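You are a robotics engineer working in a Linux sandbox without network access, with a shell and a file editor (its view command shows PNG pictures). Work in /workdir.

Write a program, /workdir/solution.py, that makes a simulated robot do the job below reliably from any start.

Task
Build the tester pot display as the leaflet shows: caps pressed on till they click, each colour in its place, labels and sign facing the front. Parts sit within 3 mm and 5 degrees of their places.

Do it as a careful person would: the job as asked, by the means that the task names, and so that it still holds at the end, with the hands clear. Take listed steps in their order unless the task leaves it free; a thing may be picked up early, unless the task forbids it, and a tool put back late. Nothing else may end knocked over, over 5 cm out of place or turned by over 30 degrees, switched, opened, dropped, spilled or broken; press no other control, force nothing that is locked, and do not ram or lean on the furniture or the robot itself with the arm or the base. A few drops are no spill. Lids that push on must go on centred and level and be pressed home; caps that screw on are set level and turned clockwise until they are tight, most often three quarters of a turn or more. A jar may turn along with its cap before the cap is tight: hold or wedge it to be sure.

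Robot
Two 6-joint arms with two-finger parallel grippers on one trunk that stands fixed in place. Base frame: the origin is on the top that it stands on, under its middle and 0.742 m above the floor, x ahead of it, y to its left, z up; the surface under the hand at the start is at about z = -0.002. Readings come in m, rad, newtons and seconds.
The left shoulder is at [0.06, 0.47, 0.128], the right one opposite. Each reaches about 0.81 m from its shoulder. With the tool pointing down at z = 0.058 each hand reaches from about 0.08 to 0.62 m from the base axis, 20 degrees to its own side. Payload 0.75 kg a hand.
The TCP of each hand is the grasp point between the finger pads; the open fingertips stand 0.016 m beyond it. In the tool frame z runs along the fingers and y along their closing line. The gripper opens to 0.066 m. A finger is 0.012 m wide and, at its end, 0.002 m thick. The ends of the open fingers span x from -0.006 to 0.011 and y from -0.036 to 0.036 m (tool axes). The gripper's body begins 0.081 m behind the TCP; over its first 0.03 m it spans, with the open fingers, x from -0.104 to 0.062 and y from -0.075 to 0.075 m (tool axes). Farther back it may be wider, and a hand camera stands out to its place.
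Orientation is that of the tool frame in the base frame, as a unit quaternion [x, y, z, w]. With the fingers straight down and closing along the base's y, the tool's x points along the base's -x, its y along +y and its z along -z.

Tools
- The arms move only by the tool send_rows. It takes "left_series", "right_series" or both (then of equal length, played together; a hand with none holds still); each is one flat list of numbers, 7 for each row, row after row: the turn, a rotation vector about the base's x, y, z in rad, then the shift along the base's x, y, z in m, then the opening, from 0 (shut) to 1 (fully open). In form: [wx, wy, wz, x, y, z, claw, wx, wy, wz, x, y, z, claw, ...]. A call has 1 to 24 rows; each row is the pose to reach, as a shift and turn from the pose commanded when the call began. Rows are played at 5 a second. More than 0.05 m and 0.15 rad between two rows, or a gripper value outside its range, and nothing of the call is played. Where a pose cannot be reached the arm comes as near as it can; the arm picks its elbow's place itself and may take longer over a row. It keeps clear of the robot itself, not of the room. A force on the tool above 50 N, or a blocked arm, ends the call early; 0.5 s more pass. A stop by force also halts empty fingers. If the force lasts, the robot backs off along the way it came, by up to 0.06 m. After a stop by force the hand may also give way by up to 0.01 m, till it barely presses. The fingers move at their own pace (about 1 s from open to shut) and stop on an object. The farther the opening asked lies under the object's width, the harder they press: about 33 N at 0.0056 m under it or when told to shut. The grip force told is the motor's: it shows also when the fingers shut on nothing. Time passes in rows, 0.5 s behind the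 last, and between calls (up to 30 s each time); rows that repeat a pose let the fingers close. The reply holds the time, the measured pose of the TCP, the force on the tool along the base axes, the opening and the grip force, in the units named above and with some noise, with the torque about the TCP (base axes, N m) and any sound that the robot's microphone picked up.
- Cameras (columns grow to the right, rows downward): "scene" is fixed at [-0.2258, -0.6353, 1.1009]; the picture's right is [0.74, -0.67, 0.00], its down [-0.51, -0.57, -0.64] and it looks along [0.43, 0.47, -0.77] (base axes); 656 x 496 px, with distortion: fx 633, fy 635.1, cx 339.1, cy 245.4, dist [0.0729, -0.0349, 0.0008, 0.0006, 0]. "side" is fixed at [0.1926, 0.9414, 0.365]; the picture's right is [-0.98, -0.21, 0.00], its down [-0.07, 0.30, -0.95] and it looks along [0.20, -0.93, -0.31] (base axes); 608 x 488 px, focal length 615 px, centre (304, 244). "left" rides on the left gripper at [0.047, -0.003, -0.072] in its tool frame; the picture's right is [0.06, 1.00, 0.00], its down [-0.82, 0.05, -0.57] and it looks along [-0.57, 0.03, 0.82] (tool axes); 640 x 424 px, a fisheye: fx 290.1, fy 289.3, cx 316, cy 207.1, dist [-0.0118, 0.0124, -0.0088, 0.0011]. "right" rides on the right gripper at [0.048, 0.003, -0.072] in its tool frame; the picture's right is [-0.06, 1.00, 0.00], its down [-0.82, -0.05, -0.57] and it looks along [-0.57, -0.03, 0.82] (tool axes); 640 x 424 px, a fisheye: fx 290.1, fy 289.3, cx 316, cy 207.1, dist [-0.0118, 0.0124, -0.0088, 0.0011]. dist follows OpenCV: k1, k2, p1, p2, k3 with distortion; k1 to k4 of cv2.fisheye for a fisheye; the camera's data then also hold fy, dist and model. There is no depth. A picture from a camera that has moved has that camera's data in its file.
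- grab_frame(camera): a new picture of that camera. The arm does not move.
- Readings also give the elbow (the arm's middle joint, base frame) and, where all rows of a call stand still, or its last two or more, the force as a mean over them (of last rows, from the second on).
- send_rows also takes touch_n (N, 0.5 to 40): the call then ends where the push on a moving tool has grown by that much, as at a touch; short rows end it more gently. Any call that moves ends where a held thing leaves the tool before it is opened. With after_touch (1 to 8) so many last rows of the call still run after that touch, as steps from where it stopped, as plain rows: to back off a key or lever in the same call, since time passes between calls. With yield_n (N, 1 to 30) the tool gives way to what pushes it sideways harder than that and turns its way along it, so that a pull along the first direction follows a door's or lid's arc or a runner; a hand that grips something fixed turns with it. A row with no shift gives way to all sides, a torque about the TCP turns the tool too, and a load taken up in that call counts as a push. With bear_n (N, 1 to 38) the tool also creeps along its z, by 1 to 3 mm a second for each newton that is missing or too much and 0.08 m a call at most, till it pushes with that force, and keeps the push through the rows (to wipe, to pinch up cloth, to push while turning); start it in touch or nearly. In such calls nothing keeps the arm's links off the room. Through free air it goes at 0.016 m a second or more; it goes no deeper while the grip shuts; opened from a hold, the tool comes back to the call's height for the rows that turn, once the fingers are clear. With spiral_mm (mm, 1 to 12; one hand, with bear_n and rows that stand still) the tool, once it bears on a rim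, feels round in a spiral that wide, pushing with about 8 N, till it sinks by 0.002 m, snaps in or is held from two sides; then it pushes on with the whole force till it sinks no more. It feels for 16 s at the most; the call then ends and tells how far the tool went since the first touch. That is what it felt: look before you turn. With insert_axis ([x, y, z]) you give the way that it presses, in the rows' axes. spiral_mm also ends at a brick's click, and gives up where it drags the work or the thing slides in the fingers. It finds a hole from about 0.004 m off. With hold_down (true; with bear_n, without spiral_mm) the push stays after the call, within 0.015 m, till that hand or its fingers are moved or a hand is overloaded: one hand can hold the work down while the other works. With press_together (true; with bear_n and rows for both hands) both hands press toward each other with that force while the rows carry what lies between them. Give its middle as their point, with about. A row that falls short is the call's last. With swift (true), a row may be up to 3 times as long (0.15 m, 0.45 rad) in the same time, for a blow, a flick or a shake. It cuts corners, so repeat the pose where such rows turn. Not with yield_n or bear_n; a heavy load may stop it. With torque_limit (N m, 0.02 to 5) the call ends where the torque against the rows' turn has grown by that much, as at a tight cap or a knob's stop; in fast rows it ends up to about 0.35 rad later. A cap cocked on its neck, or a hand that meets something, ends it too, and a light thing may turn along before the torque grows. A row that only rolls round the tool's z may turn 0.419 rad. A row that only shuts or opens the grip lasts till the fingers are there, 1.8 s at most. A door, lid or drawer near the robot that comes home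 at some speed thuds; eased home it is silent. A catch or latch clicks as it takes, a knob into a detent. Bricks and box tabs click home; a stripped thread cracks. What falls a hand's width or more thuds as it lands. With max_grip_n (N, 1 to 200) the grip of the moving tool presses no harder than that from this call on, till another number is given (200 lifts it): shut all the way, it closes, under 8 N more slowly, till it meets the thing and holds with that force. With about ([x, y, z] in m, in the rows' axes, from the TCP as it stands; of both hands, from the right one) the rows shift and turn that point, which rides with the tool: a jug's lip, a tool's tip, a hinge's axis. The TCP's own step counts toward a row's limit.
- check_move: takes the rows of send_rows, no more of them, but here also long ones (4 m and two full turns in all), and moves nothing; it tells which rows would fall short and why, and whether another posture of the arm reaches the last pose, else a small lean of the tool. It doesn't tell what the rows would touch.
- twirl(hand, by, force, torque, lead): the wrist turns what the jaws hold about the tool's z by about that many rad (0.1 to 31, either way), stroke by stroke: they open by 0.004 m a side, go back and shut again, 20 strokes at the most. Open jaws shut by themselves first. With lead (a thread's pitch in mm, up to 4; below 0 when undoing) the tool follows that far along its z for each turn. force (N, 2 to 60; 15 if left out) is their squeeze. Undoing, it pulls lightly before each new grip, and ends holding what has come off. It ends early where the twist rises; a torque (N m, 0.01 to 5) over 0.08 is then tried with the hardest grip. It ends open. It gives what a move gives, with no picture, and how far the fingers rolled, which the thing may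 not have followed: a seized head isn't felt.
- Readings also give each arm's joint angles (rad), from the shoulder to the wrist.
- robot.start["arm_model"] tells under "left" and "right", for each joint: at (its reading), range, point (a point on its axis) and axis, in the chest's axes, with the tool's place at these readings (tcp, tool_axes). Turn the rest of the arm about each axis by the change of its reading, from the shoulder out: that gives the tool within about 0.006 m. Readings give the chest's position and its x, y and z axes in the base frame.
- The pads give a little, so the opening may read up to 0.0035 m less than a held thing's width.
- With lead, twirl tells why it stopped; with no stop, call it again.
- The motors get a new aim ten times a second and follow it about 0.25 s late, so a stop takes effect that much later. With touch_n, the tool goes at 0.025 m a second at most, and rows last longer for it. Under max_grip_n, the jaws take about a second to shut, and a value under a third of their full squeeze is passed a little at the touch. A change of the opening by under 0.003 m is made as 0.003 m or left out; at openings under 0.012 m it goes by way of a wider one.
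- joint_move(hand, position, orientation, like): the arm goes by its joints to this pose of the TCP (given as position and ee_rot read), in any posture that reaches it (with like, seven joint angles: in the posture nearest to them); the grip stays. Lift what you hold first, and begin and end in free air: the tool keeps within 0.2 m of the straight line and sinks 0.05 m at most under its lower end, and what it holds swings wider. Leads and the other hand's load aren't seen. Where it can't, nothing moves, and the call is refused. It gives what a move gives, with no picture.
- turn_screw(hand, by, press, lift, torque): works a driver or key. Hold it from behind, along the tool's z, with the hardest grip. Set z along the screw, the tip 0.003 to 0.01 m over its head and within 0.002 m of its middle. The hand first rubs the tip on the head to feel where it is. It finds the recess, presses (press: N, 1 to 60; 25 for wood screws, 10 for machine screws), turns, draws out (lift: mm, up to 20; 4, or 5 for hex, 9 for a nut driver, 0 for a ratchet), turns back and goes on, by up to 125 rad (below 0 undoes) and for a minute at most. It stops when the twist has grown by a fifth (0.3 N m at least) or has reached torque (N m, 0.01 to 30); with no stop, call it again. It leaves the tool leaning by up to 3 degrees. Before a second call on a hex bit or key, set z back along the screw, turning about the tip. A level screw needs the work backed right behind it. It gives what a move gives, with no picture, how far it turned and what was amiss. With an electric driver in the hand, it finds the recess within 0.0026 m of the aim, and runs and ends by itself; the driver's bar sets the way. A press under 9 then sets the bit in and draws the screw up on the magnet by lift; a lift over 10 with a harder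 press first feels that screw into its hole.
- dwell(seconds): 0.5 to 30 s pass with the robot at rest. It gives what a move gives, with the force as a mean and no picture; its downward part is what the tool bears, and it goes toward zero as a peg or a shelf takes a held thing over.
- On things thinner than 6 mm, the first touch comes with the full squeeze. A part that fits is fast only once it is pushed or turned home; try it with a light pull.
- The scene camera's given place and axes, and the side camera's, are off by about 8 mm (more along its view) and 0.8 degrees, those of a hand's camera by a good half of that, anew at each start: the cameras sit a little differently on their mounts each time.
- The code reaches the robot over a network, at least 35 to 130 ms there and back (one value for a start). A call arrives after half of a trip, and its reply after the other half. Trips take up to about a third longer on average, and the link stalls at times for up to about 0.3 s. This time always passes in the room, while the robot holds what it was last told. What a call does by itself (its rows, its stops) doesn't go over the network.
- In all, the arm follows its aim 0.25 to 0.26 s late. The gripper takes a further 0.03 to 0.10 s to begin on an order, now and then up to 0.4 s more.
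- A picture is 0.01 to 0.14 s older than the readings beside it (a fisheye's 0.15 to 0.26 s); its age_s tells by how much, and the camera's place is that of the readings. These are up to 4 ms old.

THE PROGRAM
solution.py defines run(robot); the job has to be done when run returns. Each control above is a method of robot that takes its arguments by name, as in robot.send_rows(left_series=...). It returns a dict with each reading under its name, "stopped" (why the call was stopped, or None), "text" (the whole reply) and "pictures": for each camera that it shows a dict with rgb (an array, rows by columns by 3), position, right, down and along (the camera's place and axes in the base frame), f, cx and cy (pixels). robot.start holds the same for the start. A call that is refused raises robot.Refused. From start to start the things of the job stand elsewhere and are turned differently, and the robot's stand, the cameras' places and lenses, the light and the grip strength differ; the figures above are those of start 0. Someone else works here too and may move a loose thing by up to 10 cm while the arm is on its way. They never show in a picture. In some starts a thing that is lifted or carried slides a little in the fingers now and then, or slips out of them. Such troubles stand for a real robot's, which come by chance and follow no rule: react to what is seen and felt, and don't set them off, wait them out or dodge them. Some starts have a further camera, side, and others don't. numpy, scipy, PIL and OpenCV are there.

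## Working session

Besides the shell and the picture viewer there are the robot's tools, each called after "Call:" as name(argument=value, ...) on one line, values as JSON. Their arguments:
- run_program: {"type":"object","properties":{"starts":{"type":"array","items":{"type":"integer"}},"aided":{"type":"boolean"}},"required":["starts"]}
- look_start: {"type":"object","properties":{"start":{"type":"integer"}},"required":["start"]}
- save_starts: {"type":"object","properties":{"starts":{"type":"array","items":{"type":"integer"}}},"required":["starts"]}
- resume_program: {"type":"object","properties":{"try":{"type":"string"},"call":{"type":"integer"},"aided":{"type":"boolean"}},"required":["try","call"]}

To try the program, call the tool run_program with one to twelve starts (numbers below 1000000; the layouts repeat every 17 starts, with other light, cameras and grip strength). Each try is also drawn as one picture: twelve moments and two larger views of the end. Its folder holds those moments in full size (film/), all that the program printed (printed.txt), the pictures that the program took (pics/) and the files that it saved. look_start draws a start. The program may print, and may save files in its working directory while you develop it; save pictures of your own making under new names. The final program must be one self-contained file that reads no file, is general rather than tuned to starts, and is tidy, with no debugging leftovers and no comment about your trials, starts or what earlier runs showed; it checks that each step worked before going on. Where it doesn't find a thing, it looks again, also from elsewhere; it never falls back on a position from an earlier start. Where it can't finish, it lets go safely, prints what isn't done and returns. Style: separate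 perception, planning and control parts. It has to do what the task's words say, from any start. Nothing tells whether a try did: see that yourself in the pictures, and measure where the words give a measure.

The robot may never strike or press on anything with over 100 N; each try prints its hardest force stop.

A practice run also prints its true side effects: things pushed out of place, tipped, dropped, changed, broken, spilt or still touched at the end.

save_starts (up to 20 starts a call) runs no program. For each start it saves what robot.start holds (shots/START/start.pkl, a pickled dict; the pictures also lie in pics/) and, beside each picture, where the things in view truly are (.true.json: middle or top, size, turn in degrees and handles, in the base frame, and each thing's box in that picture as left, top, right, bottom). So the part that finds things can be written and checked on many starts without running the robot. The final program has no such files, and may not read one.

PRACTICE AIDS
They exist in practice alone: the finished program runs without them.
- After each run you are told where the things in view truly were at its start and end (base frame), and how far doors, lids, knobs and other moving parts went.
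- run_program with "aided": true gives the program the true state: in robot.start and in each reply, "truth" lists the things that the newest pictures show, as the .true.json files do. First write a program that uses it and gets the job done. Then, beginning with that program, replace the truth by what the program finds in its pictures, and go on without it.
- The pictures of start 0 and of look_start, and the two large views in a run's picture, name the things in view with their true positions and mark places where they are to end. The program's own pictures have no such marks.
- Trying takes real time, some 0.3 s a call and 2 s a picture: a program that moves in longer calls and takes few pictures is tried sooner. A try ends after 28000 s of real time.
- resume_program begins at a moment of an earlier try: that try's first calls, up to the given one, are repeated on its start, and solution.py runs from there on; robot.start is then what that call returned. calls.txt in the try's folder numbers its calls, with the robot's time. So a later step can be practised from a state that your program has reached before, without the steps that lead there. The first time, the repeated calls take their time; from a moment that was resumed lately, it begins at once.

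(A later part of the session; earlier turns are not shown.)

```bash
cd /workdir && cat src/45_scene.py
```

```text
# ======================================================================================
# Perception: what is where
# ======================================================================================

@dataclass(eq=False)
class Thing:
    kind: Kind
    pose: np.ndarray
    name: str
    faced: bool = False
    held: bool = False
    seat: np.ndarray = None
    checked: bool = True

    @property
    def shape(self):
        return LABELLED_POT if self.faced else self.kind.shape

    @property
    def solids(self):
        return self.kind.shape.solids.at(self.pose)

    @property
    def middle(self):
        return carry(self.pose, self.kind.middle)

    @property
    def upright(self):
        return lean(self.pose) < 6 * DEG


class Missing(Setback):
    """A thing is not where it was last seen."""

    def __init__(self, thing):
        super().__init__(f"the {thing.name} is not where it was")
        self.thing = thing


def unspun(kind, pose, before):
    """A round thing's outline does not show a turn about its axis, so that stays as it was."""
    return pose @ turn(2, -heading(invert(before) @ pose)) if kind.period == 0 else pose


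def rolled_level(kind, pose):
    """Roll a round thing that lies on its side until its y axis is level, for the fingers close along that."""
    return pose @ turn(2, np.arctan2(pose[2, 1], pose[2, 0])) if kind.period == 0 and abs(pose[2, 2]) < 0.9 else pose


def read_label(pot, views, others):
    """The turn about its axis that takes a pot's front to the middle of its label, if that shows clearly."""
    angles = np.arange(120) * 3 * DEG
    out = np.c_[np.sin(angles), -np.cos(angles), 0 * angles]
    label, weight = np.zeros(len(angles)), np.zeros(len(angles))
    tint = unit(np.add(CREAM, 0.1)) - unit(np.add(PAINTS[pot.name], 0.1))
    for view in views:
        lid = carry(pot.pose, 21.8 * MM * out + 44 * MM * UP)
        facing = (unit(view.eye - lid) * (out @ pot.pose[:3, :3].T)).sum(1)
        trust = np.clip(facing - 0.25, 0, 0.4) * view.shows(lid, others) / np.linalg.norm(view.eye - pot.middle)
        paint = unit(view.colours(lid) + 0.1)
        for height in (13 * MM, 19 * MM, 27 * MM, 32 * MM):
            ring = carry(pot.pose, POT_RADIUS * out + height * UP)
            share = (unit(view.colours(ring) + 0.1) - paint) @ tint / (tint @ tint)
            seen = trust * view.shows(ring, others)
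            label, weight = label + seen * np.clip(4 * share - 1.8, -1, 1), weight + seen
    window = np.where(np.abs(wrap(angles[:, None] - angles)) < LABEL_ANGLE, 1, -1)
    scores = window @ (label / (weight + 0.5))
    best = scores.argmax()
    rival = scores[np.abs(wrap(angles - angles[best])) > 14 * DEG].max()
    DBG.append((pot.name, scores[best], scores[best] - rival))  #dev
    return angles[best] if scores[best] - rival > 3 else None


class Scene:
    """The things on the table, as far as the pictures have shown them."""

    STOCK = {POT: 9, SHELVES["long shelf"]: 1, SHELVES["short shelf"]: 1, ARCH: 1, SIGN: 1, CAP: 2,
             POSTS["long post"]: 2, POSTS["short post"]: 2}
    RAISED = {ARCH: 8 * MM, SIGN: 5 * MM, POSTS["long post"]: 5 * MM}
    STANDS = {ARCH: box([-0.105, -0.025, -8 * MM], [0.105, 0.025, 0]),
              SIGN: box([-0.087, -0.02, -5 * MM], [0.087, 0.02, 0]) + box([-0.087, -0.01, 0], [0.087, 0.01, 13 * MM])}
    STANDING, LEANING = freedom(10, 10, 1.5, 0.5, 0.5, 10), freedom(10, 10, 1, 3, 3, 10)
    SETTLED, LYING = freedom(10, 10, 0.4, 0.3, 0.3, 10), freedom(10, 10, 8, 12, 12, 10)
    ALOFT = freedom(5, 5, 4, 1, 1, 2)
    CELL = 20 * MM

    def __init__(self):
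        self.table = 0.0
        self.base = None
        self.things, self.lost = [], []
        self.fixtures = robot_solids(self.table)
        self.clutter = Solids()
        self.bare_spots = np.zeros((0, 2))

    def of(self, kind):
        return [thing for thing in self.things if thing.kind is kind]

    def solids(self, *without):
        return sum((thing.solids for thing in self.things if not thing.held and thing not in without), self.fixtures)

    # ---- the first look round

    def set_base(self, pose):
        self.table, self.base = pose[2, 3], Thing(BASE, pose, "base", seat=np.eye(4))
        self.things.append(self.base)

    def take_stock(self, views):
        """Find the things as they are laid out, and note the parts that were not seen."""
        self.fence_in(self.find(LEAFLET, 1, views))
        self.find(CUP, 3, views)
        for kind, count in self.STOCK.items():
            if kind is POSTS["long post"]:
                self.find_rack(views)
            for thing in self.find(kind, count, views):
                self.note_stand(thing)
        self.name_pots(views)
        self.lost = [Thing(POT, None, name) for name in PAINTS if all(pot.name != name for pot in self.of(POT))]
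        self.lost += [Thing(kind, None, kind.name) for kind, count in self.STOCK.items() if kind is not POT
                      for _ in range(count - len(self.of(kind)))]

    def note_stand(self, thing):
        if thing.kind in self.STANDS and thing.upright and 2.5 * MM < thing.pose[2, 3] - self.table < 12 * MM:
            self.fixtures += self.STANDS[thing.kind].at(thing.pose)

    def fence_in(self, leaflets):
        """The wall behind the leaflet, and the leaflets of the next work places, which stand in line with it."""
        for leaflet in leaflets:
            ground = shift(*leaflet.pose[:3, 3]) @ turn(2, heading(leaflet.pose))
            self.fixtures += box([-1.5, 0.185, -0.02], [1.5, 0.5, 1]).at(ground)
            for side in (-1, 1):
                self.fixtures += LEAFLET.shape.solids.at(leaflet.pose @ shift(0.74 * side))

    def candidates(self, kind, views, area, others, tries, any_way=False):
        """Scores and fits, the best first, of things that stand as they are laid out, or else rest any way."""
        if any_way:
            rests = [shift(z=self.table + level) @ rest for rest in kind.rests for level in (0, 12 * MM, BASE_SIZE[2])]
        else:
            rests = [shift(z=self.table + self.RAISED.get(kind, 0)) @ kind.rests[0]]
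        poses, scores = search(kind, rests, views, area, others)
        return best_fits(kind, poses, scores, views, others, self.LYING if any_way else self.STANDING, tries)

    def find(self, kind, count, views):
        """Add things of a kind until the scene has that many of them."""
        found, wanted = [], count - len(self.of(kind))
        for score, fit in self.candidates(kind, views, WORKSPACE, self.solids(), wanted + 4) if wanted else []:
            if score > kind.sure and len(found) < wanted and not overlaps(kind, fit.pose, self.solids()):
                found.append(Thing(kind, fit.pose, kind.name))
                self.things.append(found[-1])
        return found

    def find_rack(self, views):
        """The rack lies round the foot of a long post; the posts then stand in its holes."""
        post, others = POSTS["long post"], self.solids()
        feet = [fit.pose[:2, 3] for _, fit in self.candidates(post, views, WORKSPACE, others, 5)]
        ways = np.concatenate([turn(2, np.arange(120) * 3 * DEG) @ shift(x) for x in RACK_HOLES[2:]])
        poses = np.array([shift(*foot, self.table) @ ways for foot in feet]).reshape(-1, 4, 4)
        fits = best_fits(RACK, poses, edge_scores(RACK.shape, poses, views, 2.5), views, others, self.STANDING, 3)
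        if fits and fits[0][0] > RACK.sure:
            self.things.append(Thing(RACK, fits[0][1].pose, RACK.name))
            poses = fits[0][1].pose @ shift(RACK_HOLES, 0, self.RAISED[post])
            fits = best_fits(post, poses, np.ones(len(poses)), views, self.solids(), self.STANDING, len(poses))
            self.things += [Thing(post, fit.pose, post.name) for score, fit in fits[:2] if score > 0.85 * post.sure]

    def name_pots(self, views):
        pots = self.of(POT)
        lids = np.array([carry(pot.pose, [0, 0, 48 * MM]) for pot in pots]).reshape(-1, 3)
        agreement = colour_agreement(lids, views, list(PAINTS.values()))
        for row, column in zip(*linear_sum_assignment(-np.log(agreement + 1e-3))):
            pots[row].name = list(PAINTS)[column]
            self.face(pots[row], views_of(POT, pots[row].pose, views, most=12))

    def map_table(self, views):
        """Note where the table is bare, and where things that are no part of the job lie on it."""
        spots, size = WORKSPACE.spots(self.CELL / 2)
        points = np.c_[spots, np.full(len(spots), self.table)]
        wood = np.median(np.concatenate([view.colours(points[view.shows(points)]) for view in views[::3]]), 0)
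        agreement = colour_agreement(points, views, [wood]).reshape(size)
        unexplained = self.solids().distance(points + 10 * MM * UP).reshape(size) > 22 * MM
        covered = cv2.morphologyEx(np.uint8((agreement < 0.22) & unexplained), cv2.MORPH_OPEN, np.ones((2, 2)))
        spots, half = spots.reshape(*size, 2), self.CELL / 4
        for row, column in zip(*np.nonzero(np.diff(covered[::2], axis=1, prepend=0) == 1)):
            first, length = spots[2 * row, column], np.argmin(np.r_[covered[2 * row, column:], 0])
            self.clutter += box([*(first - [2 * half, half]), self.table],
                                [*(first + [2 * half, (2 * length - 1) * half]), self.table + 30 * MM])
        self.bare_spots = spots[::2, ::2][cv2.erode(np.float32(agreement), np.ones((5, 5)))[::2, ::2] > 0.45]

    # ---- keeping track

    def lose(self, thing):
        thing.held, thing.faced, thing.seat = False, False, None
        if thing in self.things:
            self.things.remove(thing)
            self.lost.append(thing)

    def regain(self, thing, pose):
        thing.pose = pose
        self.lost.remove(thing)
        self.things.append(thing)

    def traces(self, thing, views, area):
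        """Scores and poses, the best first, of what might be a lost thing."""
        kind = replace(POT, colours=[PAINTS[thing.name]]) if thing.kind is POT else thing.kind
        others = self.solids(thing)
        found = [(score - 0.04 * any_way, rolled_level(kind, fit.pose)) for any_way in (False, True)
                 for score, fit in self.candidates(kind, views, area, others, 4, any_way)
                 if not overlaps(kind, fit.pose, others)]
        TRACE("  traces", thing.name, *["%.2f %s %.0f" % (s, _fmt(p[:3, 3] / MM), lean(p) / DEG) for s, p in sorted(found, key=lambda e: -e[0])[:3]])  #dev
        return sorted(found, key=lambda each: -each[0])

    def face(self, pot, views):
        """Turn a pot's frame to its label, if the pictures show where that is."""
        others = self.solids(pot)
        angle = read_label(pot, views, others)
        if angle is not None:
            fit = fit_pose(LABELLED_POT, pot.pose @ turn(2, angle), views, freedom(1, 1, 1, 0.5, 0.5, 4), others, (4, 2))
            pot.pose, pot.faced = fit.pose, True
        return angle is not None

    def resight(self, thing, views, span=12 * MM):
        """Fit a resting thing anew near its known pose; gives the fit, and how surely it shows the thing."""
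        kind, others, frame = thing.kind, self.solids(thing), level_frame(thing.kind, thing.pose)
        swing = 0 if kind.period == 0 and thing.upright else 6 * DEG
        x, y, yaw = grid((span, 2 * MM), (span, 2 * MM), (swing, 1.5 * DEG))
        trials = frame @ shift(x, y) @ turn(2, yaw) @ invert(frame) @ thing.pose
        pose = trials[edge_scores(kind.shape, trials, views, 3).argmax()]
        leeway = self.SETTLED if thing.upright and kind is not SIGN else self.LEANING
        fit = fit_pose(kind.shape, pose, views, self.ALOFT if thing.held else leeway, others, frame=level_frame(kind, pose))
        fit.pose = unspun(kind, fit.pose, thing.pose)
        return fit, credit(kind, fit, views, others)

    def stand_on_table(self, thing):
        thing.pose = shift(*thing.pose[:2, 3], self.table) @ turn(2, heading(thing.pose))

    # ---- the display

    @property
    def seated(self):
        return [thing for thing in self.things if thing.seat is not None]

    def sight_display(self, views, near, load=Solids()):
        """Fit the base, with the parts that stand firm on it, above all near one of its points."""
        shape, firm = Shape(), [thing for thing in self.seated if thing.kind is not POT]
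        for thing in firm:
            shape.add_shape(thing.kind.shape, thing.seat)
        fit = fit_pose(shape, self.base.pose, views, freedom(1.5, 1.5, 1, 0.3, 0.3, 0.7), self.solids(*firm) + load,
                       reaches=(12, 6, 3, 2), frame=self.base.pose @ shift(*near))
        TRACE("  display", "%.2f %.0f" % (fit.support, fit.amount), to_twist(invert(self.base.pose @ shift(*near)) @ fit.pose @ shift(*near)) / UNITS, fit.spread(near) / MM)  #dev
        if fit.support < 0.4:
            raise Missing(self.base)
        if fit.spread()[:2].max() < 0.5 * MM:
            self.move_display(fit.pose)
        return fit.pose

    def move_display(self, pose):
        level = shift(*pose[:2, 3], self.table) @ turn(2, heading(pose))
        for thing in self.seated:
            thing.pose = level @ thing.seat

    def sight_seat(self, step, views, load):
        """Where a step's seat is. The posts have some play, so a part that they carry is fitted by itself."""
        base = self.sight_display(views, step.seat[:3, 3], load)
        support = next(thing for thing in self.seated if thing.name == step.support)
        if support is self.base:
            return base @ step.seat
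        fit = fit_pose(support.kind.shape, base @ support.seat, views, freedom(1, 1, 0.5, 0.2, 0.2, 0.4),
                       self.solids(support) + load, frame=base @ step.seat)
        TRACE("  support", "%.2f %.0f" % (fit.support, fit.amount), to_twist(invert(base @ step.seat) @ fit.pose @ invert(support.seat) @ step.seat) / UNITS)  #dev
        return fit.pose @ invert(support.seat) @ step.seat

    def find_display(self, views):
        """Find the base anew, after it was moved."""
        area, others = Area(*self.base.pose[:2, 3], 0.13), self.solids(*self.seated)
        for score, fit in self.candidates(BASE, views, area, others, 4)[:1]:
            TRACE("  base", score, to_twist(invert(self.base.pose) @ fit.pose) / UNITS)  #dev
            if score > 0.35:
                return self.move_display(fit.pose)
        raise Missing(self.base)

    def sight_seated(self, things, views):
        """For seated things: the pose at which each is seen, and how far that is off its seat (infinite if unseen)."""
        base, sightings = self.sight_display(views, np.mean([thing.seat[:3, 3] for thing in things], 0)), []
        for thing in things:
            kind, seat = thing.kind, base @ thing.seat
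            fit = fit_pose(kind.shape, seat, views, freedom(1, 1, 1, 1.5, 1.5, 1), self.solids(thing), reaches=(12, 6, 3, 2))
            pose = unspun(kind, fit.pose, seat)
            miss = np.linalg.norm(carry(pose, kind.skin) - carry(seat, kind.skin), axis=1).max()
            TRACE("  misfit", thing.name, "%.2f %.0f" % (fit.support, fit.amount), to_twist(invert(seat) @ pose) / UNITS, "%.1f" % (miss / MM))  #dev
            sightings.append((pose, miss if fit.support > 0.4 * (fit.amount - 8) / (fit.amount + 3) else np.inf))
        return sightings

    def label_turn(self, pot, views):
        """How far a seated pot's label is turned from the front; None if the pictures do not show it."""
        others, angle = self.solids(pot), read_label(pot, views, self.solids(pot))
        fit = fit_pose(LABELLED_POT, pot.pose @ turn(2, angle or 0), views, freedom(1, 1, 1, 0.5, 0.5, 4), others, (4, 2))
        turned = heading(invert(self.base.pose) @ fit.pose)
        TRACE("  label", pot.name, DBG[-1], angle and "%.0f" % (wrap(angle) / DEG), "%.1f" % (turned / DEG), "sd %.1f" % (np.sqrt(np.linalg.inv(fit.information + np.eye(6))[5, 5]) / DEG))  #dev
        return None if angle is None else turned


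def sight_held(thing, hold, view):
    """The pose of a thing in the fingers: near its known hold (the tool's pose in its frame), unless it has slid."""
    shape, pose, pads = thing.kind.shape, view.tool @ invert(hold), view.tool @ shift(*PADS)
    x, z, swing = grid((10 * MM, 2 * MM), (10 * MM, 2 * MM), (16 * DEG, 2 * DEG))
    trials = pads @ shift(x, 0, z) @ turn(1, swing) @ invert(pads) @ pose
    slid = trials[edge_scores(shape, trials, [view], 3, samples=80).argmax()]
    kept, moved = (fit_pose(shape, start, [view], leeway, expected=pose, frame=pads, wobble=Eye.STEADY / 2)
                   for start, leeway in ((pose, freedom(1.5, 0.3, 1, 0.5, 2, 0.7)), (slid, freedom(5, 0.3, 5, 0.5, 8, 1))))
    TRACE("  held", "%.2f %.2f %.0f" % (kept.support, moved.support, kept.amount), *(to_twist(invert(pads) @ fit.pose @ hold @ shift(*PADS)) / UNITS for fit in (kept, moved)), "SLID" * int(moved.support > kept.support + 0.03))  #dev
    return unspun(thing.kind, (moved if moved.support > kept.support + 0.03 else kept).pose, pose)
```

```bash
cd /workdir && cat src/55_planner.py src/50_grips.py src/48_leaflet.py
```

```text
# ======================================================================================
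# Planning: grasps, staging places, viewpoints and paths
# ======================================================================================

@dataclass
class Transfer:
    """Pick a thing with one arm and take it to its goal, to a staging place, or to the other hand."""
    side: str
    hold: np.ndarray
    cost: float
    stage: np.ndarray = None
    other_hold: np.ndarray = None


class Planner:
    BACK_OFF, RISE = 50 * MM, 35 * MM

    def __init__(self, scene, arms):
        self.scene, self.arms = scene, arms
        self.random = np.random.default_rng(0)

    def obstacles(self, side, *without):
        other = self.arms["right" if side == "left" else "left"]
        solids = self.scene.solids(*without) + self.scene.clutter
        if other.held and other.held not in without:
            solids += other.held.solids
        return solids + arm_solids(other.linkage, other.joints if other.held else other.home)

    # ---- how good a posture is

    def strain(self, side, tools):
        """Joint angles for tool poses, and a cost that grows toward the arm's limits."""
        linkage = self.arms[side].linkage
        joints = linkage.solve(tools)
        room = np.minimum(joints - linkage.LOWEST, linkage.HIGHEST - joints)
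        cost = (np.maximum(1 - room / [0.3, 0.3, 0.45, 0.3, 0.3, 0.3], 0) ** 2).sum(-1) + (joints[..., 3] / 2.2) ** 2
        return joints, np.where(linkage.allows(joints), cost, np.inf)

    def clearance(self, side, joints, gap, obstacles, load=None):
        """Least distance of the arm, with any load's points, from the obstacles, the table and itself."""
        linkage = self.arms[side].linkage
        upper, fore, tools = linkage.frames(joints)
        centres, radii = hand_balls(gap)
        fingers, hand = carry(tools, finger_points(gap)), carry(tools, centres)
        forearm = carry(fore, np.linspace(0, linkage.FOREARM, 8)[:, None] * UP)
        upper_arm = carry(upper, np.linspace(0.05, 0.3, 6)[:, None] * UP)
        bodies = [(fingers, 0.0), (hand, radii), (forearm, 33 * MM)]
        bodies += [] if load is None else [(carry(tools, load), 0.0)]
        room = [obstacles.clearances(*body) for body in bodies]
        room += [(points[..., 2] - radius).min(1) - self.scene.table + (4 * MM if points is fingers else 0)
                 for points, radius in bodies]
        wide = centres[:, 0] < -0.05
        for link, body, radius in ((forearm[:, :6], hand[:, wide], 36 * MM), (upper_arm, hand, 55 * MM)):
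            room.append(np.linalg.norm(link[:, None] - body[:, :, None], axis=-1).min((1, 2)) - radius)
        return np.min(room, 0)

    def hold_costs(self, side, thing, tools, gap, least=2.5 * MM):
        """Cost of each tool pose for taking or leaving a thing: with the way in, and the way up."""
        shape, tools = tools.shape[:-2], tools.reshape(-1, 4, 4)
        obstacles = self.obstacles(side, thing)
        ways = [tools, tools @ shift(z=-self.BACK_OFF / 2), shift(z=self.RISE) @ tools, tools @ shift(z=-self.BACK_OFF)]
        postures = [self.strain(side, way) for way in ways]
        costs = np.max([cost for _, cost in postures], 0) + (np.arccos(-tools[:, 2, 2].clip(-1, 1)) / (75 * DEG)) ** 2
        room = np.full(len(tools), np.inf)
        for joints, _ in postures:
            live = np.flatnonzero(np.isfinite(costs) & (room > least))
            room[live] = np.minimum(room[live], self.clearance(side, joints[live], gap, obstacles))
        costs += 2 * np.maximum(1 - room / (12 * MM), 0) ** 2
        return np.where(room > least, costs, np.inf).reshape(shape)

    # ---- getting a thing from where it is to where it belongs

    def grip_costs(self, side, thing, pose, gap, rows=None):
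        grips = GRIPS[thing.kind]
        holds = grips.holds if rows is None else grips.holds[rows]
        return self.hold_costs(side, thing, pose @ holds, gap)

    def transfer(self, thing, goal, shunned=()):
        """The best next pick for a thing; `shunned` lists (side, tool pose) of picks that have failed."""
        grips, starts, ends = GRIPS[thing.kind], {}, {}
        start = shift(z=0 if thing.upright else 2 * MM) @ thing.pose
        for side in self.arms:
            starts[side] = self.grip_costs(side, thing, start, grips.open_gap) + grips.costs[:, None]
            for tool in (tool for failed_side, tool in shunned if failed_side == side):
                starts[side] += 3.0 * (np.abs(thing.pose @ grips.holds - tool).max((-1, -2)) < 0.3)
            ends[side] = self.grip_costs(side, thing, goal, grips.release_gap).min(1)
        blind = np.inf if thing.kind is POT and not thing.faced else 0
        plans = [self.choose(side, grips, starts[side] + ends[side][:, None] + blind) for side in self.arms]
        if min(plan.cost for plan in plans) > 4:
            ends = {side: costs + grips.costs for side, costs in ends.items()}
            plans += self.hand_overs(thing, starts, ends) if thing.kind in (SIGN, ARCH) else []
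            plans += self.stagings(thing, starts, ends) if thing.kind not in (SIGN, ARCH) else []
        plan = min(plans, key=lambda each: each.cost)
        if not np.isfinite(plan.cost):
            raise Setback(f"no way was found to take the {thing.name} to its place")
        return replace(plan, hold=invert(thing.pose) @ start @ plan.hold)

    @staticmethod
    def choose(side, grips, costs):
        return Transfer(side, grips.holds.reshape(-1, 4, 4)[costs.argmin()], costs.min())

    @staticmethod
    def best_rows(costs, count=24):
        return np.argsort(costs)[:min(count, np.isfinite(costs).sum())]

    def free_places(self, thing, count=10):
        """Upright poses on the bare table, with room round them, as near as may be to both arms."""
        kind, spots = thing.kind, self.scene.bare_spots
        points = np.c_[spots, np.full(len(spots), self.scene.table + 12 * MM)]
        obstacles = self.scene.solids(thing) + self.scene.clutter
        room = obstacles.distance(points)
        far = np.array([np.linalg.norm(spots - arm.linkage.shoulder[:2], axis=1) for arm in self.arms.values()])
        unwanted = np.maximum(far.max(0), 0.52) + np.maximum(0.3 - far.min(0), 0) - 2 * np.minimum(room, 0.07)
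        unwanted[(room < 35 * MM) | (spots[:, 0] < 70 * MM)] = np.inf
        yaws = np.arange(0, 2 * np.pi / len(GRIPS[kind].symmetries), 2 * np.pi / 15 if kind is POT else 15 * DEG)
        places = []
        while len(places) < count and np.isfinite(unwanted.min(initial=np.inf)):
            spot = spots[unwanted.argmin()]
            unwanted[np.linalg.norm(spots - spot, axis=1) < 45 * MM] = np.inf
            poses = shift(*spot, self.scene.table) @ turn(2, yaws)
            poses = poses[obstacles.clearances(carry(poses, kind.skin), 0.0) > 12 * MM]
            places += [poses] if len(poses) else []
        return np.concatenate(places) if places else np.zeros((0, 4, 4))

    def stagings(self, thing, starts, ends):
        """Picks that stand a thing on the table, where another grip or the other arm takes it on."""
        grips, places = GRIPS[thing.kind], self.free_places(thing)
        first, second = {}, np.full(len(places), 12.0 if not thing.upright else np.inf)
        for side in self.arms:
            rows = self.best_rows(starts[side].min(1))
            first[side] = rows, (self.grip_costs(side, thing, places[:, None, None], grips.release_gap, rows).min(2)
                                 + starts[side].min(1)[rows])
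            rows = self.best_rows(ends[side])
            onward = self.grip_costs(side, thing, places[:, None, None], grips.open_gap, rows).min(2) + ends[side][rows]
            second = np.minimum(second, onward.min(1, initial=np.inf))
        plans = []
        for side, (rows, costs) in first.items():
            costs = costs + second[:, None]
            if costs.size:
                place, row = np.unravel_index(costs.argmin(), costs.shape)
                hold = grips.holds[rows[row], starts[side][rows[row]].argmin()]
                plans.append(Transfer(side, hold, 2.5 + 0.7 * costs.min(), places[place]))
        return plans

    def place_aside(self, side):
        """A place on the table for the thing that an arm holds."""
        arm = self.arms[side]
        grips, places = GRIPS[arm.held.kind], self.free_places(arm.held)
        costs = self.hold_costs(side, arm.held, places[:, None] @ grips.symmetries @ arm.hold, grips.release_gap)
        if not np.isfinite(costs.min(initial=np.inf)):
            raise Setback(f"there is no place to put the {arm.held.name} aside")
        return places[costs.min(1).argmin()]

    def hand_overs(self, thing, starts, ends):
        """Picks that bring a thing to where the other hand can take it in the air."""
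        grips, plans = GRIPS[thing.kind], []
        x, y, z, yaw = (axis.ravel() for axis in np.meshgrid((0.2, 0.3), (-0.15, 0, 0.15), (0.2, 0.26), np.arange(12) * 30 * DEG))
        places = shift(x, y, z) @ turn(2, yaw)
        places = places[self.scene.solids(thing).clearances(carry(places, thing.kind.skin), 0.0) > 25 * MM]
        centres, radii = hand_balls(grips.open_gap)
        points = np.r_[centres, finger_points(grips.open_gap)[::3]]
        radii = np.r_[radii, np.full(len(points) - len(radii), 4 * MM)]
        for giver, taker in itertools.permutations(self.arms):
            start, end = starts[giver].ravel(), np.repeat(ends[taker], len(grips.symmetries))
            given, taken = self.best_rows(start, 60), self.best_rows(end, 60)
            holds = grips.holds.reshape(-1, 4, 4)
            if not len(given) or not len(taken):
                continue
            clouds = carry(holds[taken], points)
            apart = np.array([(np.linalg.norm(cloud[:, None] - clouds[:, None], axis=-1) - radii - radii[:, None]).min((1, 2))
                              for cloud in carry(holds[given], points)])
            giving, taking = (self.hold_costs(side, thing, places[:, None] @ holds[rows], grips.open_gap) + costs[rows]
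                              for side, rows, costs in ((giver, given, start), (taker, taken, end)))
            costs = giving[:, :, None] + taking[:, None] + np.where(apart > 12 * MM, 15 * MM / np.abs(apart), np.inf)
            place, first, second = np.unravel_index(costs.argmin(), costs.shape)
            plans.append(Transfer(giver, holds[given[first]], 3 + 0.7 * costs.min(), places[place], holds[taken[second]]))
        return plans

    def placing(self, side, thing, hold, goal):
        """Of the poses that look like the goal, the one that this hold reaches best."""
        grips = GRIPS[thing.kind]
        goals = goal @ grips.symmetries
        costs = self.hold_costs(side, thing, goals @ hold, grips.release_gap, least=-MM)
        swing = np.abs(self.arms[side].linkage.solve(goals @ hold) - self.arms[side].joints).max(1)
        if not np.isfinite(costs.min()):
            raise Setback(f"the {thing.name} cannot be set down from this hold")
        return goals[(costs + 0.1 * swing).argmin()]

    def pressing(self, cap):
        """The arm, the tool's pose on a cap and the point of the shut fingertips with which to press it."""
        way, tilt = (axis.ravel() * DEG for axis in np.meshgrid(np.arange(24) * 15, both_ways(0, 10, 20, 30, 42)))
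        tips = np.c_[3.6 - 3.9 * np.sign(-tilt), 0 * tilt, np.full(len(tilt), 16.4)] * MM
        holds = shift(z=CAP_HEIGHT) @ turn(2, way) @ turn(1, -tilt) @ DOWNWARD @ shift(*-tips.T)
        costs = {side: self.hold_costs(side, cap, cap.pose @ holds, 0.0) + (tilt / (30 * DEG)) ** 2 + 0.3 * arm.parked
                 + 0.1 * np.abs(arm.linkage.solve(cap.pose @ holds) - arm.joints).max(1) for side, arm in self.arms.items()}
        side = min(costs, key=lambda each: costs[each].min())
        if not np.isfinite(costs[side].min()):
            raise Setback("the cap cannot be reached for pressing")
        return side, holds[costs[side].argmin()], tips[costs[side].argmin()]

    # ---- looking

    def viewpoint(self, points, distance, normals=None, earlier=(), without=()):
        """An arm and a posture from which its camera sees most of some points, from a new direction."""
        target, options = points.mean(0), []
        way, tilt, reach = (axis.ravel() for axis in np.meshgrid(np.arange(24) * 15, (0, 18, 36, 52), (1, 1.3, 1.7)))
        hiding = self.scene.solids(*without)
        for side in [side for side, arm in self.arms.items() if not arm.held]:
            arm = self.arms[side]
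            sight = arm.eye.mount[:3, 3] + distance * reach[:, None] * [-np.sin(17 * DEG), 0, np.cos(17 * DEG)]
            tools = shift(*target) @ turn(2, way * DEG) @ turn(1, -tilt * DEG) @ DOWNWARD @ shift(*-sight.T)
            joints, costs = self.strain(side, tools)
            costs += 1.5 * (reach - 1) + ((tilt - 22) / 45) ** 2 + 0.15 * np.abs(joints - arm.joints).max(1)
            costs += 0.6 * arm.parked
            eyes = (tools @ arm.eye.mount)[:, :3, 3]
            for view in earlier:
                costs += 3 * np.maximum(unit(eyes - target) @ unit(view.eye - target) - 0.6, 0) / 0.4
            live = self.best_rows(costs, 70)
            for index in live[self.clearance(side, joints[live], FULL_GAP, self.obstacles(side)) > 18 * MM]:
                seen = ~hiding.hide(eyes[index], points) * 1.0
                if normals is not None:
                    seen *= np.clip(2 * (unit(eyes[index] - points) * normals).sum(1) - 0.2, 0, 1)
                options.append((costs[index] + 5 * (1 - seen.mean()), side, joints[index]))
        if not options:
            raise Setback("no camera can be brought near that place")
        return min(options, key=lambda option: option[0])[1:]

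    # ---- moving

    def raised(self, side, joints, height):
        linkage = self.arms[side].linkage
        lifted = linkage.solve(shift(z=height) @ linkage.tool(joints))
        return lifted if linkage.allows(lifted) else joints + np.array([0, -2.5, 1, 0, 0.5, 0]) * height

    def path(self, side, goal, gap):
        """Postures to go through, in straight lines of the joints, from where an arm is to a goal."""
        arm, obstacles = self.arms[side], self.obstacles(side)
        load = carry(invert(arm.hold), arm.held.kind.skin) if arm.held else None
        start, heights = arm.joints, (0, 0.04, 0.09, 0.15, 0.22)
        ends = self.clearance(side, np.array([start, goal]), gap, obstacles, load)
        routes = [[self.raised(side, end, height) for end, height in ((start, first), (goal, second)) if height]
                  for first, second in itertools.product(heights, heights)]
        for count in range(150):
            first, second = (self.raised(side, end, self.random.choice(heights)) for end in (start, goal))
            middle = first + self.random.random(6) * (second - first) + self.random.normal([0, -0.3, 0, 0, 0, 0], 0.35)
            routes.append([first, middle, second])
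        routes = [np.array([start, *vias, goal]) for vias in routes if all(arm.linkage.allows(via) for via in vias)]
        weights = np.array([1, 1, 1, 0.5, 0.5, 0.4])
        for route in sorted(routes, key=lambda each: (np.abs(np.diff(each, axis=0) * weights).max(1) + 0.3).sum()):
            joints = np.vstack([np.linspace(a, b, int(np.abs((b - a) * weights).max() / 0.025) + 2)
                                for a, b in zip(route, route[1:])])
            steps = np.abs(np.diff(joints, axis=0) * weights).max(1) * 0.4
            run = np.r_[0, np.cumsum(steps)]
            margin = np.min([ends[0] - 2 * MM + 0.12 * run, ends[1] - 2 * MM + 0.12 * (run[-1] - run)], 0).clip(None, 0.022)
            if all((self.clearance(side, joints[part], gap, obstacles, load) >= margin[part]).all()
                   for part in (slice(0, None, 5), slice(None))):
                return [via for before, via in zip(route, route[1:]) if np.abs(via - before).max() > 1e-3]
        raise Setback(f"no clear way was found for the {side} arm")


# ======================================================================================
# Planning: the hand's room and the ways to hold each kind of thing
# ======================================================================================

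def finger_points(gap):
    """Points on the edges of both fingers, in the tool frame."""
    depth = np.array([16.4, 10, 3, -5, -14, -24, -35])
    back = 14 - depth
    inner, outer = np.maximum(0.1 * back + 0.2, 0), np.maximum(2.7 + 0.44 * back, 2)
    near, far = 8.9 + 0.2 * back, -2.2 - 0.36 * back
    points = np.vstack([np.c_[x, y, depth] for x in (near, far) for y in (inner, outer)]
                       + [np.c_[(near + far) / 2, outer, depth]]) * MM + [0, gap / 2, 0]
    return np.r_[points, points * [1, -1, 1]]


def hand_balls(gap):
    """Centres and radii of balls that cover the rest of the hand, in the tool frame."""
    half = gap / 2 / MM
    pairs = [(14, half + 19, -52, 17), (-12, half + 19, -50, 15), (-20, half + 22, -70, 17), (8, half + 26, -74, 16),
             (-12, 58, -98, 19), (12, 58, -98, 19), (0, 24, -101, 21), (-92, 11, -103, 19), (-66, 11, -103, 20),
             (-84, 8, -130, 21), (0, 28, -135, 28), (48, 6, -86, 16)]
    balls = np.array([(x, side * y, z, radius) for x, y, z, radius in pairs for side in (-1, 1)]
                     + [(0, 0, -101, 21), (-36, 0, -112, 26), (28, 0, -108, 22), (0, 0, -170, 34)]) * MM
    return balls[:, :3], balls[:, 3]


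class Grips:
    """Tool poses in a thing's frame. Each row holds the poses that its symmetry makes alike."""

    def __init__(self, width, spots, tilts, turns, alike, slants=(0,)):
        self.width = width
        self.symmetries = turn(2, np.arange(alike) * 2 * np.pi / alike)
        holds, costs = [], []
        for (x, z, cost), tilt, way, slant in itertools.product(spots, tilts, range(turns), slants):
            holds.append(shift(x * MM, 0, z * MM) @ turn(2, way * 2 * np.pi / turns / alike) @ turn(1, -tilt * DEG)
                         @ turn(0, slant * DEG) @ DOWNWARD @ shift(*-PADS))
            costs.append(cost + (tilt / 70) ** 2 + abs(slant) * 0.6)
        self.holds, self.costs = self.symmetries @ np.array(holds)[:, None], np.array(costs)

    @property
    def open_gap(self):
        return min(self.width + 18 * MM, FULL_GAP)

    @property
    def release_gap(self):
        return min(self.width + 10 * MM, FULL_GAP)


def both_ways(*values):
    return sorted({sign * value for value in values for sign in (-1, 1)})


def along(*spots):
    return [(sign * x, z, cost) for x, z, cost in spots for sign in ((-1, 1) if x else (1,))]


STEEP, FLAT = both_ways(0, 10, 20, 30, 42, 55), both_ways(70, 90, 110, 135)
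GRIPS = {
    POT: Grips(42 * MM, [(0, 45, 0)], STEEP + FLAT, turns=30, alike=1),
    CAP: Grips(2 * CAP_RADIUS, [(0, 12.5, 0)], STEEP + FLAT, turns=1, alike=30),
    ARCH: Grips(ARCH_WIDTH, along((0, 74, 0), (25, 74, 0.8), (50, 74, 2.5)), STEEP + [-70, 70], turns=1, alike=2),
    SIGN: Grips(SIGN_SIZE[1], along((0, 57, 0), (30, 57, 0.5), (60, 57, 1.5)), STEEP + both_ways(70, 90), turns=2,
                alike=1, slants=both_ways(0, 4, 8)),
    **{kind: Grips(SHELF_WIDTH, along((0, 11, 0), (20, 11, 1.2)), STEEP, turns=1, alike=2) for kind in SHELVES.values()},
    **{POSTS[name]: Grips(2 * POST_RADIUS, [(0, shoulder / MM - 8, 0), (0, shoulder / MM - 18, 0.2)], STEEP + FLAT,
                          turns=1, alike=30)
       for name, (shoulder, _) in (("short post", SHORT_POST), ("long post", LONG_POST))},
}


# ======================================================================================
# The leaflet's steps
# ======================================================================================

SOCKET_DEPTH, RECESS_DEPTH, SLOT_DEPTH = 16 * MM, 6 * MM, 12 * MM
SIGN_SLANT = 4 * DEG


@dataclass(eq=False)
class Step:
    """A part's seat on the base, the part that carries it, and how far it goes in."""
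    name: str
    kind: Kind
    seat: np.ndarray
    support: str
    depth: float

    @property
    def feet(self):
        """The points of the part that first meet its seat."""
        half = {SHELVES["long shelf"]: SHORT_SOCKET[0], SIGN: SIGN_SIZE[0] / 2}.get(self.kind, LONG_SOCKET[0])
        return np.zeros((1, 3)) if self.kind.period == 0 else np.array([[-half, 0, 0], [half, 0, 0]])

    def way_in(self, level):
        """The part's pose at a height above its seat. The sign goes in corner first, then along to the slot's end."""
        if self.support != "arch":
            return shift(z=level)
        levels = np.array([0, 5.3, 10, 13]) * MM
        return (shift(np.interp(level, levels, [0, -2, -2, 3.5]) * MM, 0, level)
                @ turn(1, -SIGN_SLANT * np.interp(level, levels, [0, 1, 1, 1])))

    @property
    def play(self):
        """How far to the side to feel for the seat, where the part does not go in."""
        return {SIGN: 0.8 * MM, POT: 3 * MM}.get(self.kind, 1.8 * MM)

    @property
    def pushes(self):
        """How often to push on where the part stalls; the sign has no chamfer that would lead it in."""
        return 2 if self.kind is SIGN else 3


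def leaflet_steps():
    def pots(names, y, z, support):
        return [Step(name, POT, shift(x, y, z - RECESS_DEPTH), support, RECESS_DEPTH)
                for name, x in zip(names, row_of(len(names)))]

    def pair(kind, socket, z, support, depth):
        return [Step(kind.name, kind, shift(side * socket[0], socket[1], z), support, depth) for side in (-1, 1)]

    def single(kind, y, z, support, depth):
        return [Step(kind.name, kind, shift(0, y, z), support, depth)]

    names, foot = list(PAINTS), BASE_SIZE[2] - SOCKET_DEPTH
    low, high = (foot + post[0] + SHELF_THICKNESS for post in (SHORT_POST, LONG_POST))
    short_peg, long_peg = (post[1] - post[0] for post in (SHORT_POST, LONG_POST))
    return (pots(names[:4], FRONT_ROW, BASE_SIZE[2], "base")
            + pair(POSTS["short post"], SHORT_SOCKET, foot, "base", SOCKET_DEPTH)
            + single(SHELVES["long shelf"], SHORT_SOCKET[1], low - SHELF_THICKNESS, "base", short_peg)
            + pair(CAP, SHORT_SOCKET, low, "long shelf", short_peg - SHELF_THICKNESS)
            + pots(names[4:7], SHORT_SOCKET[1], low, "long shelf")
            + pair(POSTS["long post"], LONG_SOCKET, foot, "base", SOCKET_DEPTH)
            + single(SHELVES["short shelf"], LONG_SOCKET[1], high - SHELF_THICKNESS, "base", long_peg)
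            + pots(names[7:], LONG_SOCKET[1], high, "short shelf")
            + single(ARCH, LONG_SOCKET[1], high, "short shelf", long_peg - SHELF_THICKNESS)
            + single(SIGN, LONG_SOCKET[1], high + ARCH_HEIGHT - SLOT_DEPTH, "arch",
                     SLOT_DEPTH + SIGN_SLANT * SIGN_SIZE[0] / 2))
```

```bash
cd /workdir && cat src/60_arm.py src/27_kinds.py; ls runs | tail -8; ls runs/032*start4*
```

```text
# ======================================================================================
# Control: one arm
# ======================================================================================

class Arm:
    """Moves one arm along joint paths, making up for its calibration errors and joint friction."""

    ROWS_PER_CALL = 24
    LEAST_MOVES = np.array([0.8, 1, 1, 2, 2, 2]) / 1000
    COMPLIANCE = 1 / np.array([150, 250, 350, 50, 150, 50])

    def __init__(self, robot, side):
        self.robot, self.side = robot, side
        self.eye = Eye(robot.start, side)
        self.stated = self.eye.stated_linkage
        self.home = self.stated.solve(hand_pose(0.24, 0.5 * self.stated.sign, 0.25, 0.15 * self.stated.sign))
        self.held = self.hold = self.read_joints = self.gap = self.force = None
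        self.parked, self.opening, self.clicks = False, 1.0, 0
        self.overshoots = np.zeros((3, 6))
        self.note(robot.start)
        self.aim = self.read_joints

    # ---- what the arm reports

    def note(self, reading):
        self.read_joints = self.stated.solve(tool_reading(reading, self.side))
        self.gap = reading[self.side + "_finger_gap"]
        self.force = np.array(reading[self.side + "_contact_force"])
        self.clicks += any(sound in str(reading.get("heard")) for sound in ("snap", "click"))

    @property
    def linkage(self):
        return self.eye.linkage

    @property
    def joints(self):
        return self.read_joints + self.eye.offsets

    @property
    def tool(self):
        return self.linkage.tool(self.joints)

    def grips(self, thing):
        return -4.5 * MM < self.gap - GRIPS[thing.kind].width < 2 * MM and self.gap > 0.8 * MM

    def look(self, screens):
        """A picture, taken once the arm has come to rest."""
        self.note(self.robot.dwell(seconds=0.5))
        picture = self.robot.grab_frame(camera=self.side)["pictures"][self.side]
        self.eye.read_mount(picture, self.read_joints)
        view = self.eye.view(picture, self.gap, screens)
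        self.read_joints = view.read_joints
        return view

    # ---- commands

    def arrive(self, aim, reading):
        self.note(reading)
        self.aim = self.read_joints if reading["stopped"] else aim
        if self.held:
            self.held.pose = self.tool @ invert(self.hold)
        if reading["stopped"]:
            raise Setback(f"the {self.side} arm was stopped: {reading['stopped']}")

    def play(self, aims):
        """Send joint aims as rows."""
        for first in range(0, len(aims), self.ROWS_PER_CALL):
            chunk = np.array(aims[first:first + self.ROWS_PER_CALL])
            origin, tools = self.stated.tool(self.aim), self.stated.tool(chunk)
            turns = Rotation.from_matrix(tools[:, :3, :3] @ origin[:3, :3].T).as_rotvec()
            rows = np.c_[turns, tools[:, :3, 3] - origin[:3, 3], np.full(len(chunk), self.opening)]
            self.arrive(chunk[-1], self.robot.send_rows(**{self.side + "_series": rows.ravel().tolist()}))

    def jump(self, aim):
        """Give an aim close by. It is absolute, and so undoes the errors that rows, being relative, gather."""
        tool, (waist, shoulder, elbow, roll, pitch, spin) = self.stated.tool(aim), aim
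        try:
            self.arrive(aim, self.robot.joint_move(hand=self.side, position=tool[:3, 3].tolist(),
                                                   orientation=Rotation.from_matrix(tool[:3, :3]).as_quat().tolist(),
                                                   like=[waist, shoulder, 0.0, elbow, roll, pitch, spin]))
        except self.robot.Refused as refusal:  #dev
            TRACE("REFUSED", refusal); self.play([aim])  #dev
        except self.robot.Refused:
            self.play([aim])

    def set_gap(self, gap):
        self.opening = float(np.clip(gap / FULL_GAP, 0, 1))
        self.play([self.aim] * 3)

    # ---- friction

    def slack(self, joints):
        """Middle and half width of the band round its aim in which friction lets each joint rest."""
        load = self.linkage.weight_torques(joints)
        middle = np.array([0, 4 + 3.6 * load[1], 1.7 * load[2], 17 * load[3], 1 + 5 * load[4], 0])
        half = np.array([2.8, 10 + 1.6 * abs(load[1]), 2.3 * abs(load[2]), 1.9, 3.3, 2.8])
        return middle / 1000 + self.eye.offsets, half / 1000

    def aim_for(self, joints, ways):
        """The aim that takes each joint to its angle, coming up (1), down (-1) or staying (0)."""
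        middle, half = self.slack(joints)
        overshoot = np.where(ways == 0, self.overshoots[1:].mean(0), self.overshoots[ways, np.arange(6)])
        return joints - middle + ways * half - overshoot

    def ways(self, move):
        return np.sign(move).astype(int) * (np.abs(move) > self.LEAST_MOVES)

    def relax(self):
        """Stay in place, and push on nothing."""
        self.jump(self.aim_for(self.joints, np.zeros(6, int)))

    # ---- long moves

    def pace(self, path, speed):
        """Postures, one for each row, that run along a joint path with a soft start and end."""
        fine = np.vstack([np.linspace(a, b, 8, endpoint=False) for a, b in zip(path, path[1:])] + [path[-1]])
        tools = self.linkage.tool(fine)
        shifts = np.linalg.norm(np.diff(tools[:, :3, 3], axis=0), axis=1)
        turns = Rotation.from_matrix(tools[1:, :3, :3] @ np.swapaxes(tools[:-1, :3, :3], 1, 2)).magnitude()
        swings = np.abs(np.diff(fine, axis=0)).max(1)
        time = np.r_[0, np.cumsum(np.max([shifts * 5 / speed, turns / 0.125, swings / 0.2], 0) + 1e-9)]
        steps = np.r_[0.15, 0.4, np.ones(int(time[-1])), 0.45, 0.15]
        moments = np.cumsum(steps) / steps.sum() * time[-1]
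        return np.stack([np.interp(moments, time, angles) for angles in fine.T], 1)

    def drive(self, postures):
        """Go through postures, with more rows wherever two lie too far apart for one."""
        rows, last, ways = [self.aim], self.joints, np.zeros(6, int)
        for posture in postures:
            moving = self.ways(posture - last)
            last, ways = np.where(moving, posture, last), np.where(moving, moving, ways)
            aim = self.aim_for(last, ways)
            step = to_twist(invert(self.stated.tool(rows[-1])) @ self.stated.tool(aim))
            count = int(max(np.linalg.norm(step[:3]) / 0.048, np.linalg.norm(step[3:]) / 0.145)) + 1
            rows.extend(np.linspace(rows[-1], aim, count + 1)[1:])
        self.parked = False
        self.play(rows[1:])
        if np.linalg.norm((self.linkage.tool(postures[-1]) - self.tool)[:3, 3]) > 25 * MM:
            self.relax()
            raise Setback(f"the {self.side} arm did not get where it was sent")
        self.jump(rows[-1])

    def follow(self, vias, speed=0.2):
        """Go along straight lines of the joints, slowing down at each corner."""
        corners = [self.joints, *vias]
        if vias:
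            self.drive([posture for leg in zip(corners, corners[1:]) for posture in self.pace(leg, speed)])

    def line_to(self, tool, speed=0.06):
        path = np.clip(self.linkage.solve(blend(self.tool, tool, 6)), Linkage.LOWEST - 0.1, Linkage.HIGHEST + 0.1)
        if np.abs(path - self.joints).max() > 1.2:
            raise Setback(f"the {self.side} arm cannot go straight from here")
        self.drive(self.pace([self.joints, *path], speed))

    # ---- short moves

    def creep(self, tool, points, free=True):
        """One short move that takes some points of the tool to their places, above all sideways.

        In free air, what each joint then misses tells how far its friction differs from what was expected.
        """
        before, now = self.joints, self.tool
        level = shift(z=(carry(now, points) - carry(tool, points))[:, 2].mean()) @ tool
        jacobians = [self.linkage.jacobian(before, point) for point in points]
        slopes = np.vstack([jacobian[:3] for jacobian in jacobians] + [jacobians[0][3:], np.eye(6)])
        misses = np.r_[(carry(level, points) - carry(now, points)).ravel(), to_twist(level @ invert(now))[3:], np.zeros(6)]
        stride = max(0.004, 4 * np.abs(misses[:-9]).max())
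        scales = np.r_[np.tile([0.4 * MM, 0.4 * MM, 1.5 * MM], len(points)), [0.008] * 3, [stride] * 6]
        move = np.linalg.lstsq(slopes / scales[:, None], misses / scales, rcond=None)[0]
        move += self.linkage.solve(tool) - self.linkage.solve(level)
        if np.abs(move).max() > 0.25:
            raise Setback(f"the {self.side} arm is too far from where it should be")
        ways = self.ways(move)
        self.jump(self.aim_for(before + move, ways))
        if free:
            self.overshoots[ways, np.arange(6)] += 0.35 * np.clip(self.joints - before - move, -0.005, 0.005)
            self.overshoots *= 0.95

    def bear_down(self, point, spot, most):
        """Press a point of the tool down on a spot, harder and harder, until something clicks; then ease off."""
        aims, clicks, idle = [self.aim], self.clicks, self.force[2]
        while self.clicks == clicks and self.force[2] - idle < most and len(aims) < 20:
            miss = spot - carry(self.tool, point)
            if miss[2] > 4 * MM or np.linalg.norm(miss[:2]) > 5 * MM:
                break
            jacobian = self.linkage.jacobian(self.joints, point)
            step = -4.0 * jacobian[2] * self.COMPLIANCE
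            step[[0, 3, 4]] += 0.7 * np.linalg.lstsq(jacobian[:2, [0, 3, 4]], miss[:2], rcond=0.05)[0]
            aims.append(self.aim + step)
            self.jump(aims[-1])
            TRACE("  bear", (carry(self.tool, point) - spot) / MM, self.force)  #dev
        for aim in aims[:-2:2][::-1]:
            self.jump(aim)
        return self.clicks > clicks


@dataclass(eq=False)
class Kind:
    """A kind of thing. Its colours, as shares of white, show at its probe points from any side.

    `period` is the turn about z after which it looks the same (0 if it is round), and `rests` are
    its poses when it rests on a level top, the upright one first.
    """
    name: str
    shape: Shape
    colours: list
    probes: np.ndarray
    period: float
    rests: list = field(default_factory=lambda: [np.eye(4)])
    stands_out: bool = True
    sure: float = 0.55

    def __post_init__(self):
        self.probes = np.array(self.probes, float).reshape(-1, 3)
        self.skin = self.shape.skin(8 * MM)
        self.height = self.shape.edges[:, 0, 2].max()
        self.middle = self.height / 2 * UP
        self.reach = np.linalg.norm(self.skin - self.middle, axis=1).max()


def lattice(xs, ys, zs):
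    return np.array(list(itertools.product(xs, ys, zs))) * MM


def on_side(half_width):
    return [shift(z=half_width) @ turn(0, sign * np.pi / 2) for sign in (1, -1)]


def upside_down(height):
    return shift(z=height) @ turn(0, np.pi)


WHITE, BLACK, WOOD, CREAM = (1.0, 1.0, 1.0), (0.2, 0.2, 0.2), (0.68, 0.53, 0.35), (0.7, 0.6, 0.42)
PAINTS = {"red": (0.89, 0.28, 0.28), "orange": (1.04, 0.6, 0.23), "yellow": (1.01, 0.95, 0.3),
          "green": (0.44, 0.79, 0.35), "teal": (0.3, 0.75, 0.78), "blue": (0.27, 0.39, 0.81),
          "purple": (0.55, 0.37, 0.73), "pink": (1.08, 0.72, 0.92), "grey": (0.5, 0.52, 0.54)}

BASE = Kind("base", base_shape(), [(0.31, 0.45, 0.41)], lattice((-125, -60, 0, 60, 125), (-85, -25, 30, 85), [26]),
            2 * np.pi)
POT = Kind("pot", pot_shape(), list(PAINTS.values()), lattice([0], [0], [47]), 0,
           [np.eye(4), on_side(21 * MM)[0], upside_down(POT_HEIGHT)], sure=0.42)
LABELLED_POT = pot_shape(with_label=True)
POSTS = {name: Kind(name, post_shape(*size), [WOOD], lattice([0], [0], np.linspace(15, size[0] / MM - 4, 3)), 0,
                    [np.eye(4), on_side(POST_RADIUS)[0]], stands_out=False, sure=0.39)
         for name, size in (("short post", SHORT_POST), ("long post", LONG_POST))}
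CAP = Kind("cap", cap_shape(), [BLACK], lattice([0], [0], [9]), 0,
           [np.eye(4), on_side(CAP_RADIUS)[0], upside_down(CAP_HEIGHT)], sure=0.48)
SHELVES = {name: Kind(name, shelf_shape(count, hole), [WHITE],
                      lattice(np.linspace(-hole, hole, 5) / MM * 1.1, (-20, 20), [10]), np.pi,
                      [np.eye(4), upside_down(SHELF_THICKNESS)])
           for name, count, hole in (("long shelf", 3, SHORT_SOCKET[0]), ("short shelf", 2, LONG_SOCKET[0]))}
ARCH = Kind("arch", arch_shape(), [BLACK], np.r_[lattice((-70, -25, 25, 70), [0], [72]), lattice((-73, 73), [0], [30])],
            np.pi, [np.eye(4), on_side(ARCH_WIDTH / 2)[0], upside_down(ARCH_HEIGHT)])
SIGN = Kind("sign", sign_shape(), [(0.17, 0.27, 0.22)], lattice((-60, -20, 20, 60), [0], (39, 64)),
            2 * np.pi, [np.eye(4), *on_side(SIGN_SIZE[1] / 2)], sure=0.37)
RACK = Kind("rack", rack_shape(), [(0.85, 0.72, 0.55)], lattice((-110, -60, 0, 60, 110), (-17, 17), [21]), np.pi,
            sure=0.45)
CUP = Kind("cup", cup_shape(), [(0.65, 0.17, 0.12), (0.8, 0.72, 0.1), (0.15, 0.2, 0.55)], lattice([0], [0], [30]), 0,
           sure=0.35)
LEAFLET = Kind("leaflet", leaflet_shape(), [WHITE], lattice((-195, -100, 0, 100, 195), [0], (15, 150)), 2 * np.pi,
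               [shift(z=4 * MM) @ turn(0, -30 * DEG)])
032_start8
fake
fake1
fake2
fake3
fake4
fake5
fake6
calls.txt
film
film.png
lenses.pkl
pics
printed.txt
snap
solution.py
trace.txt
truth.pkl
```

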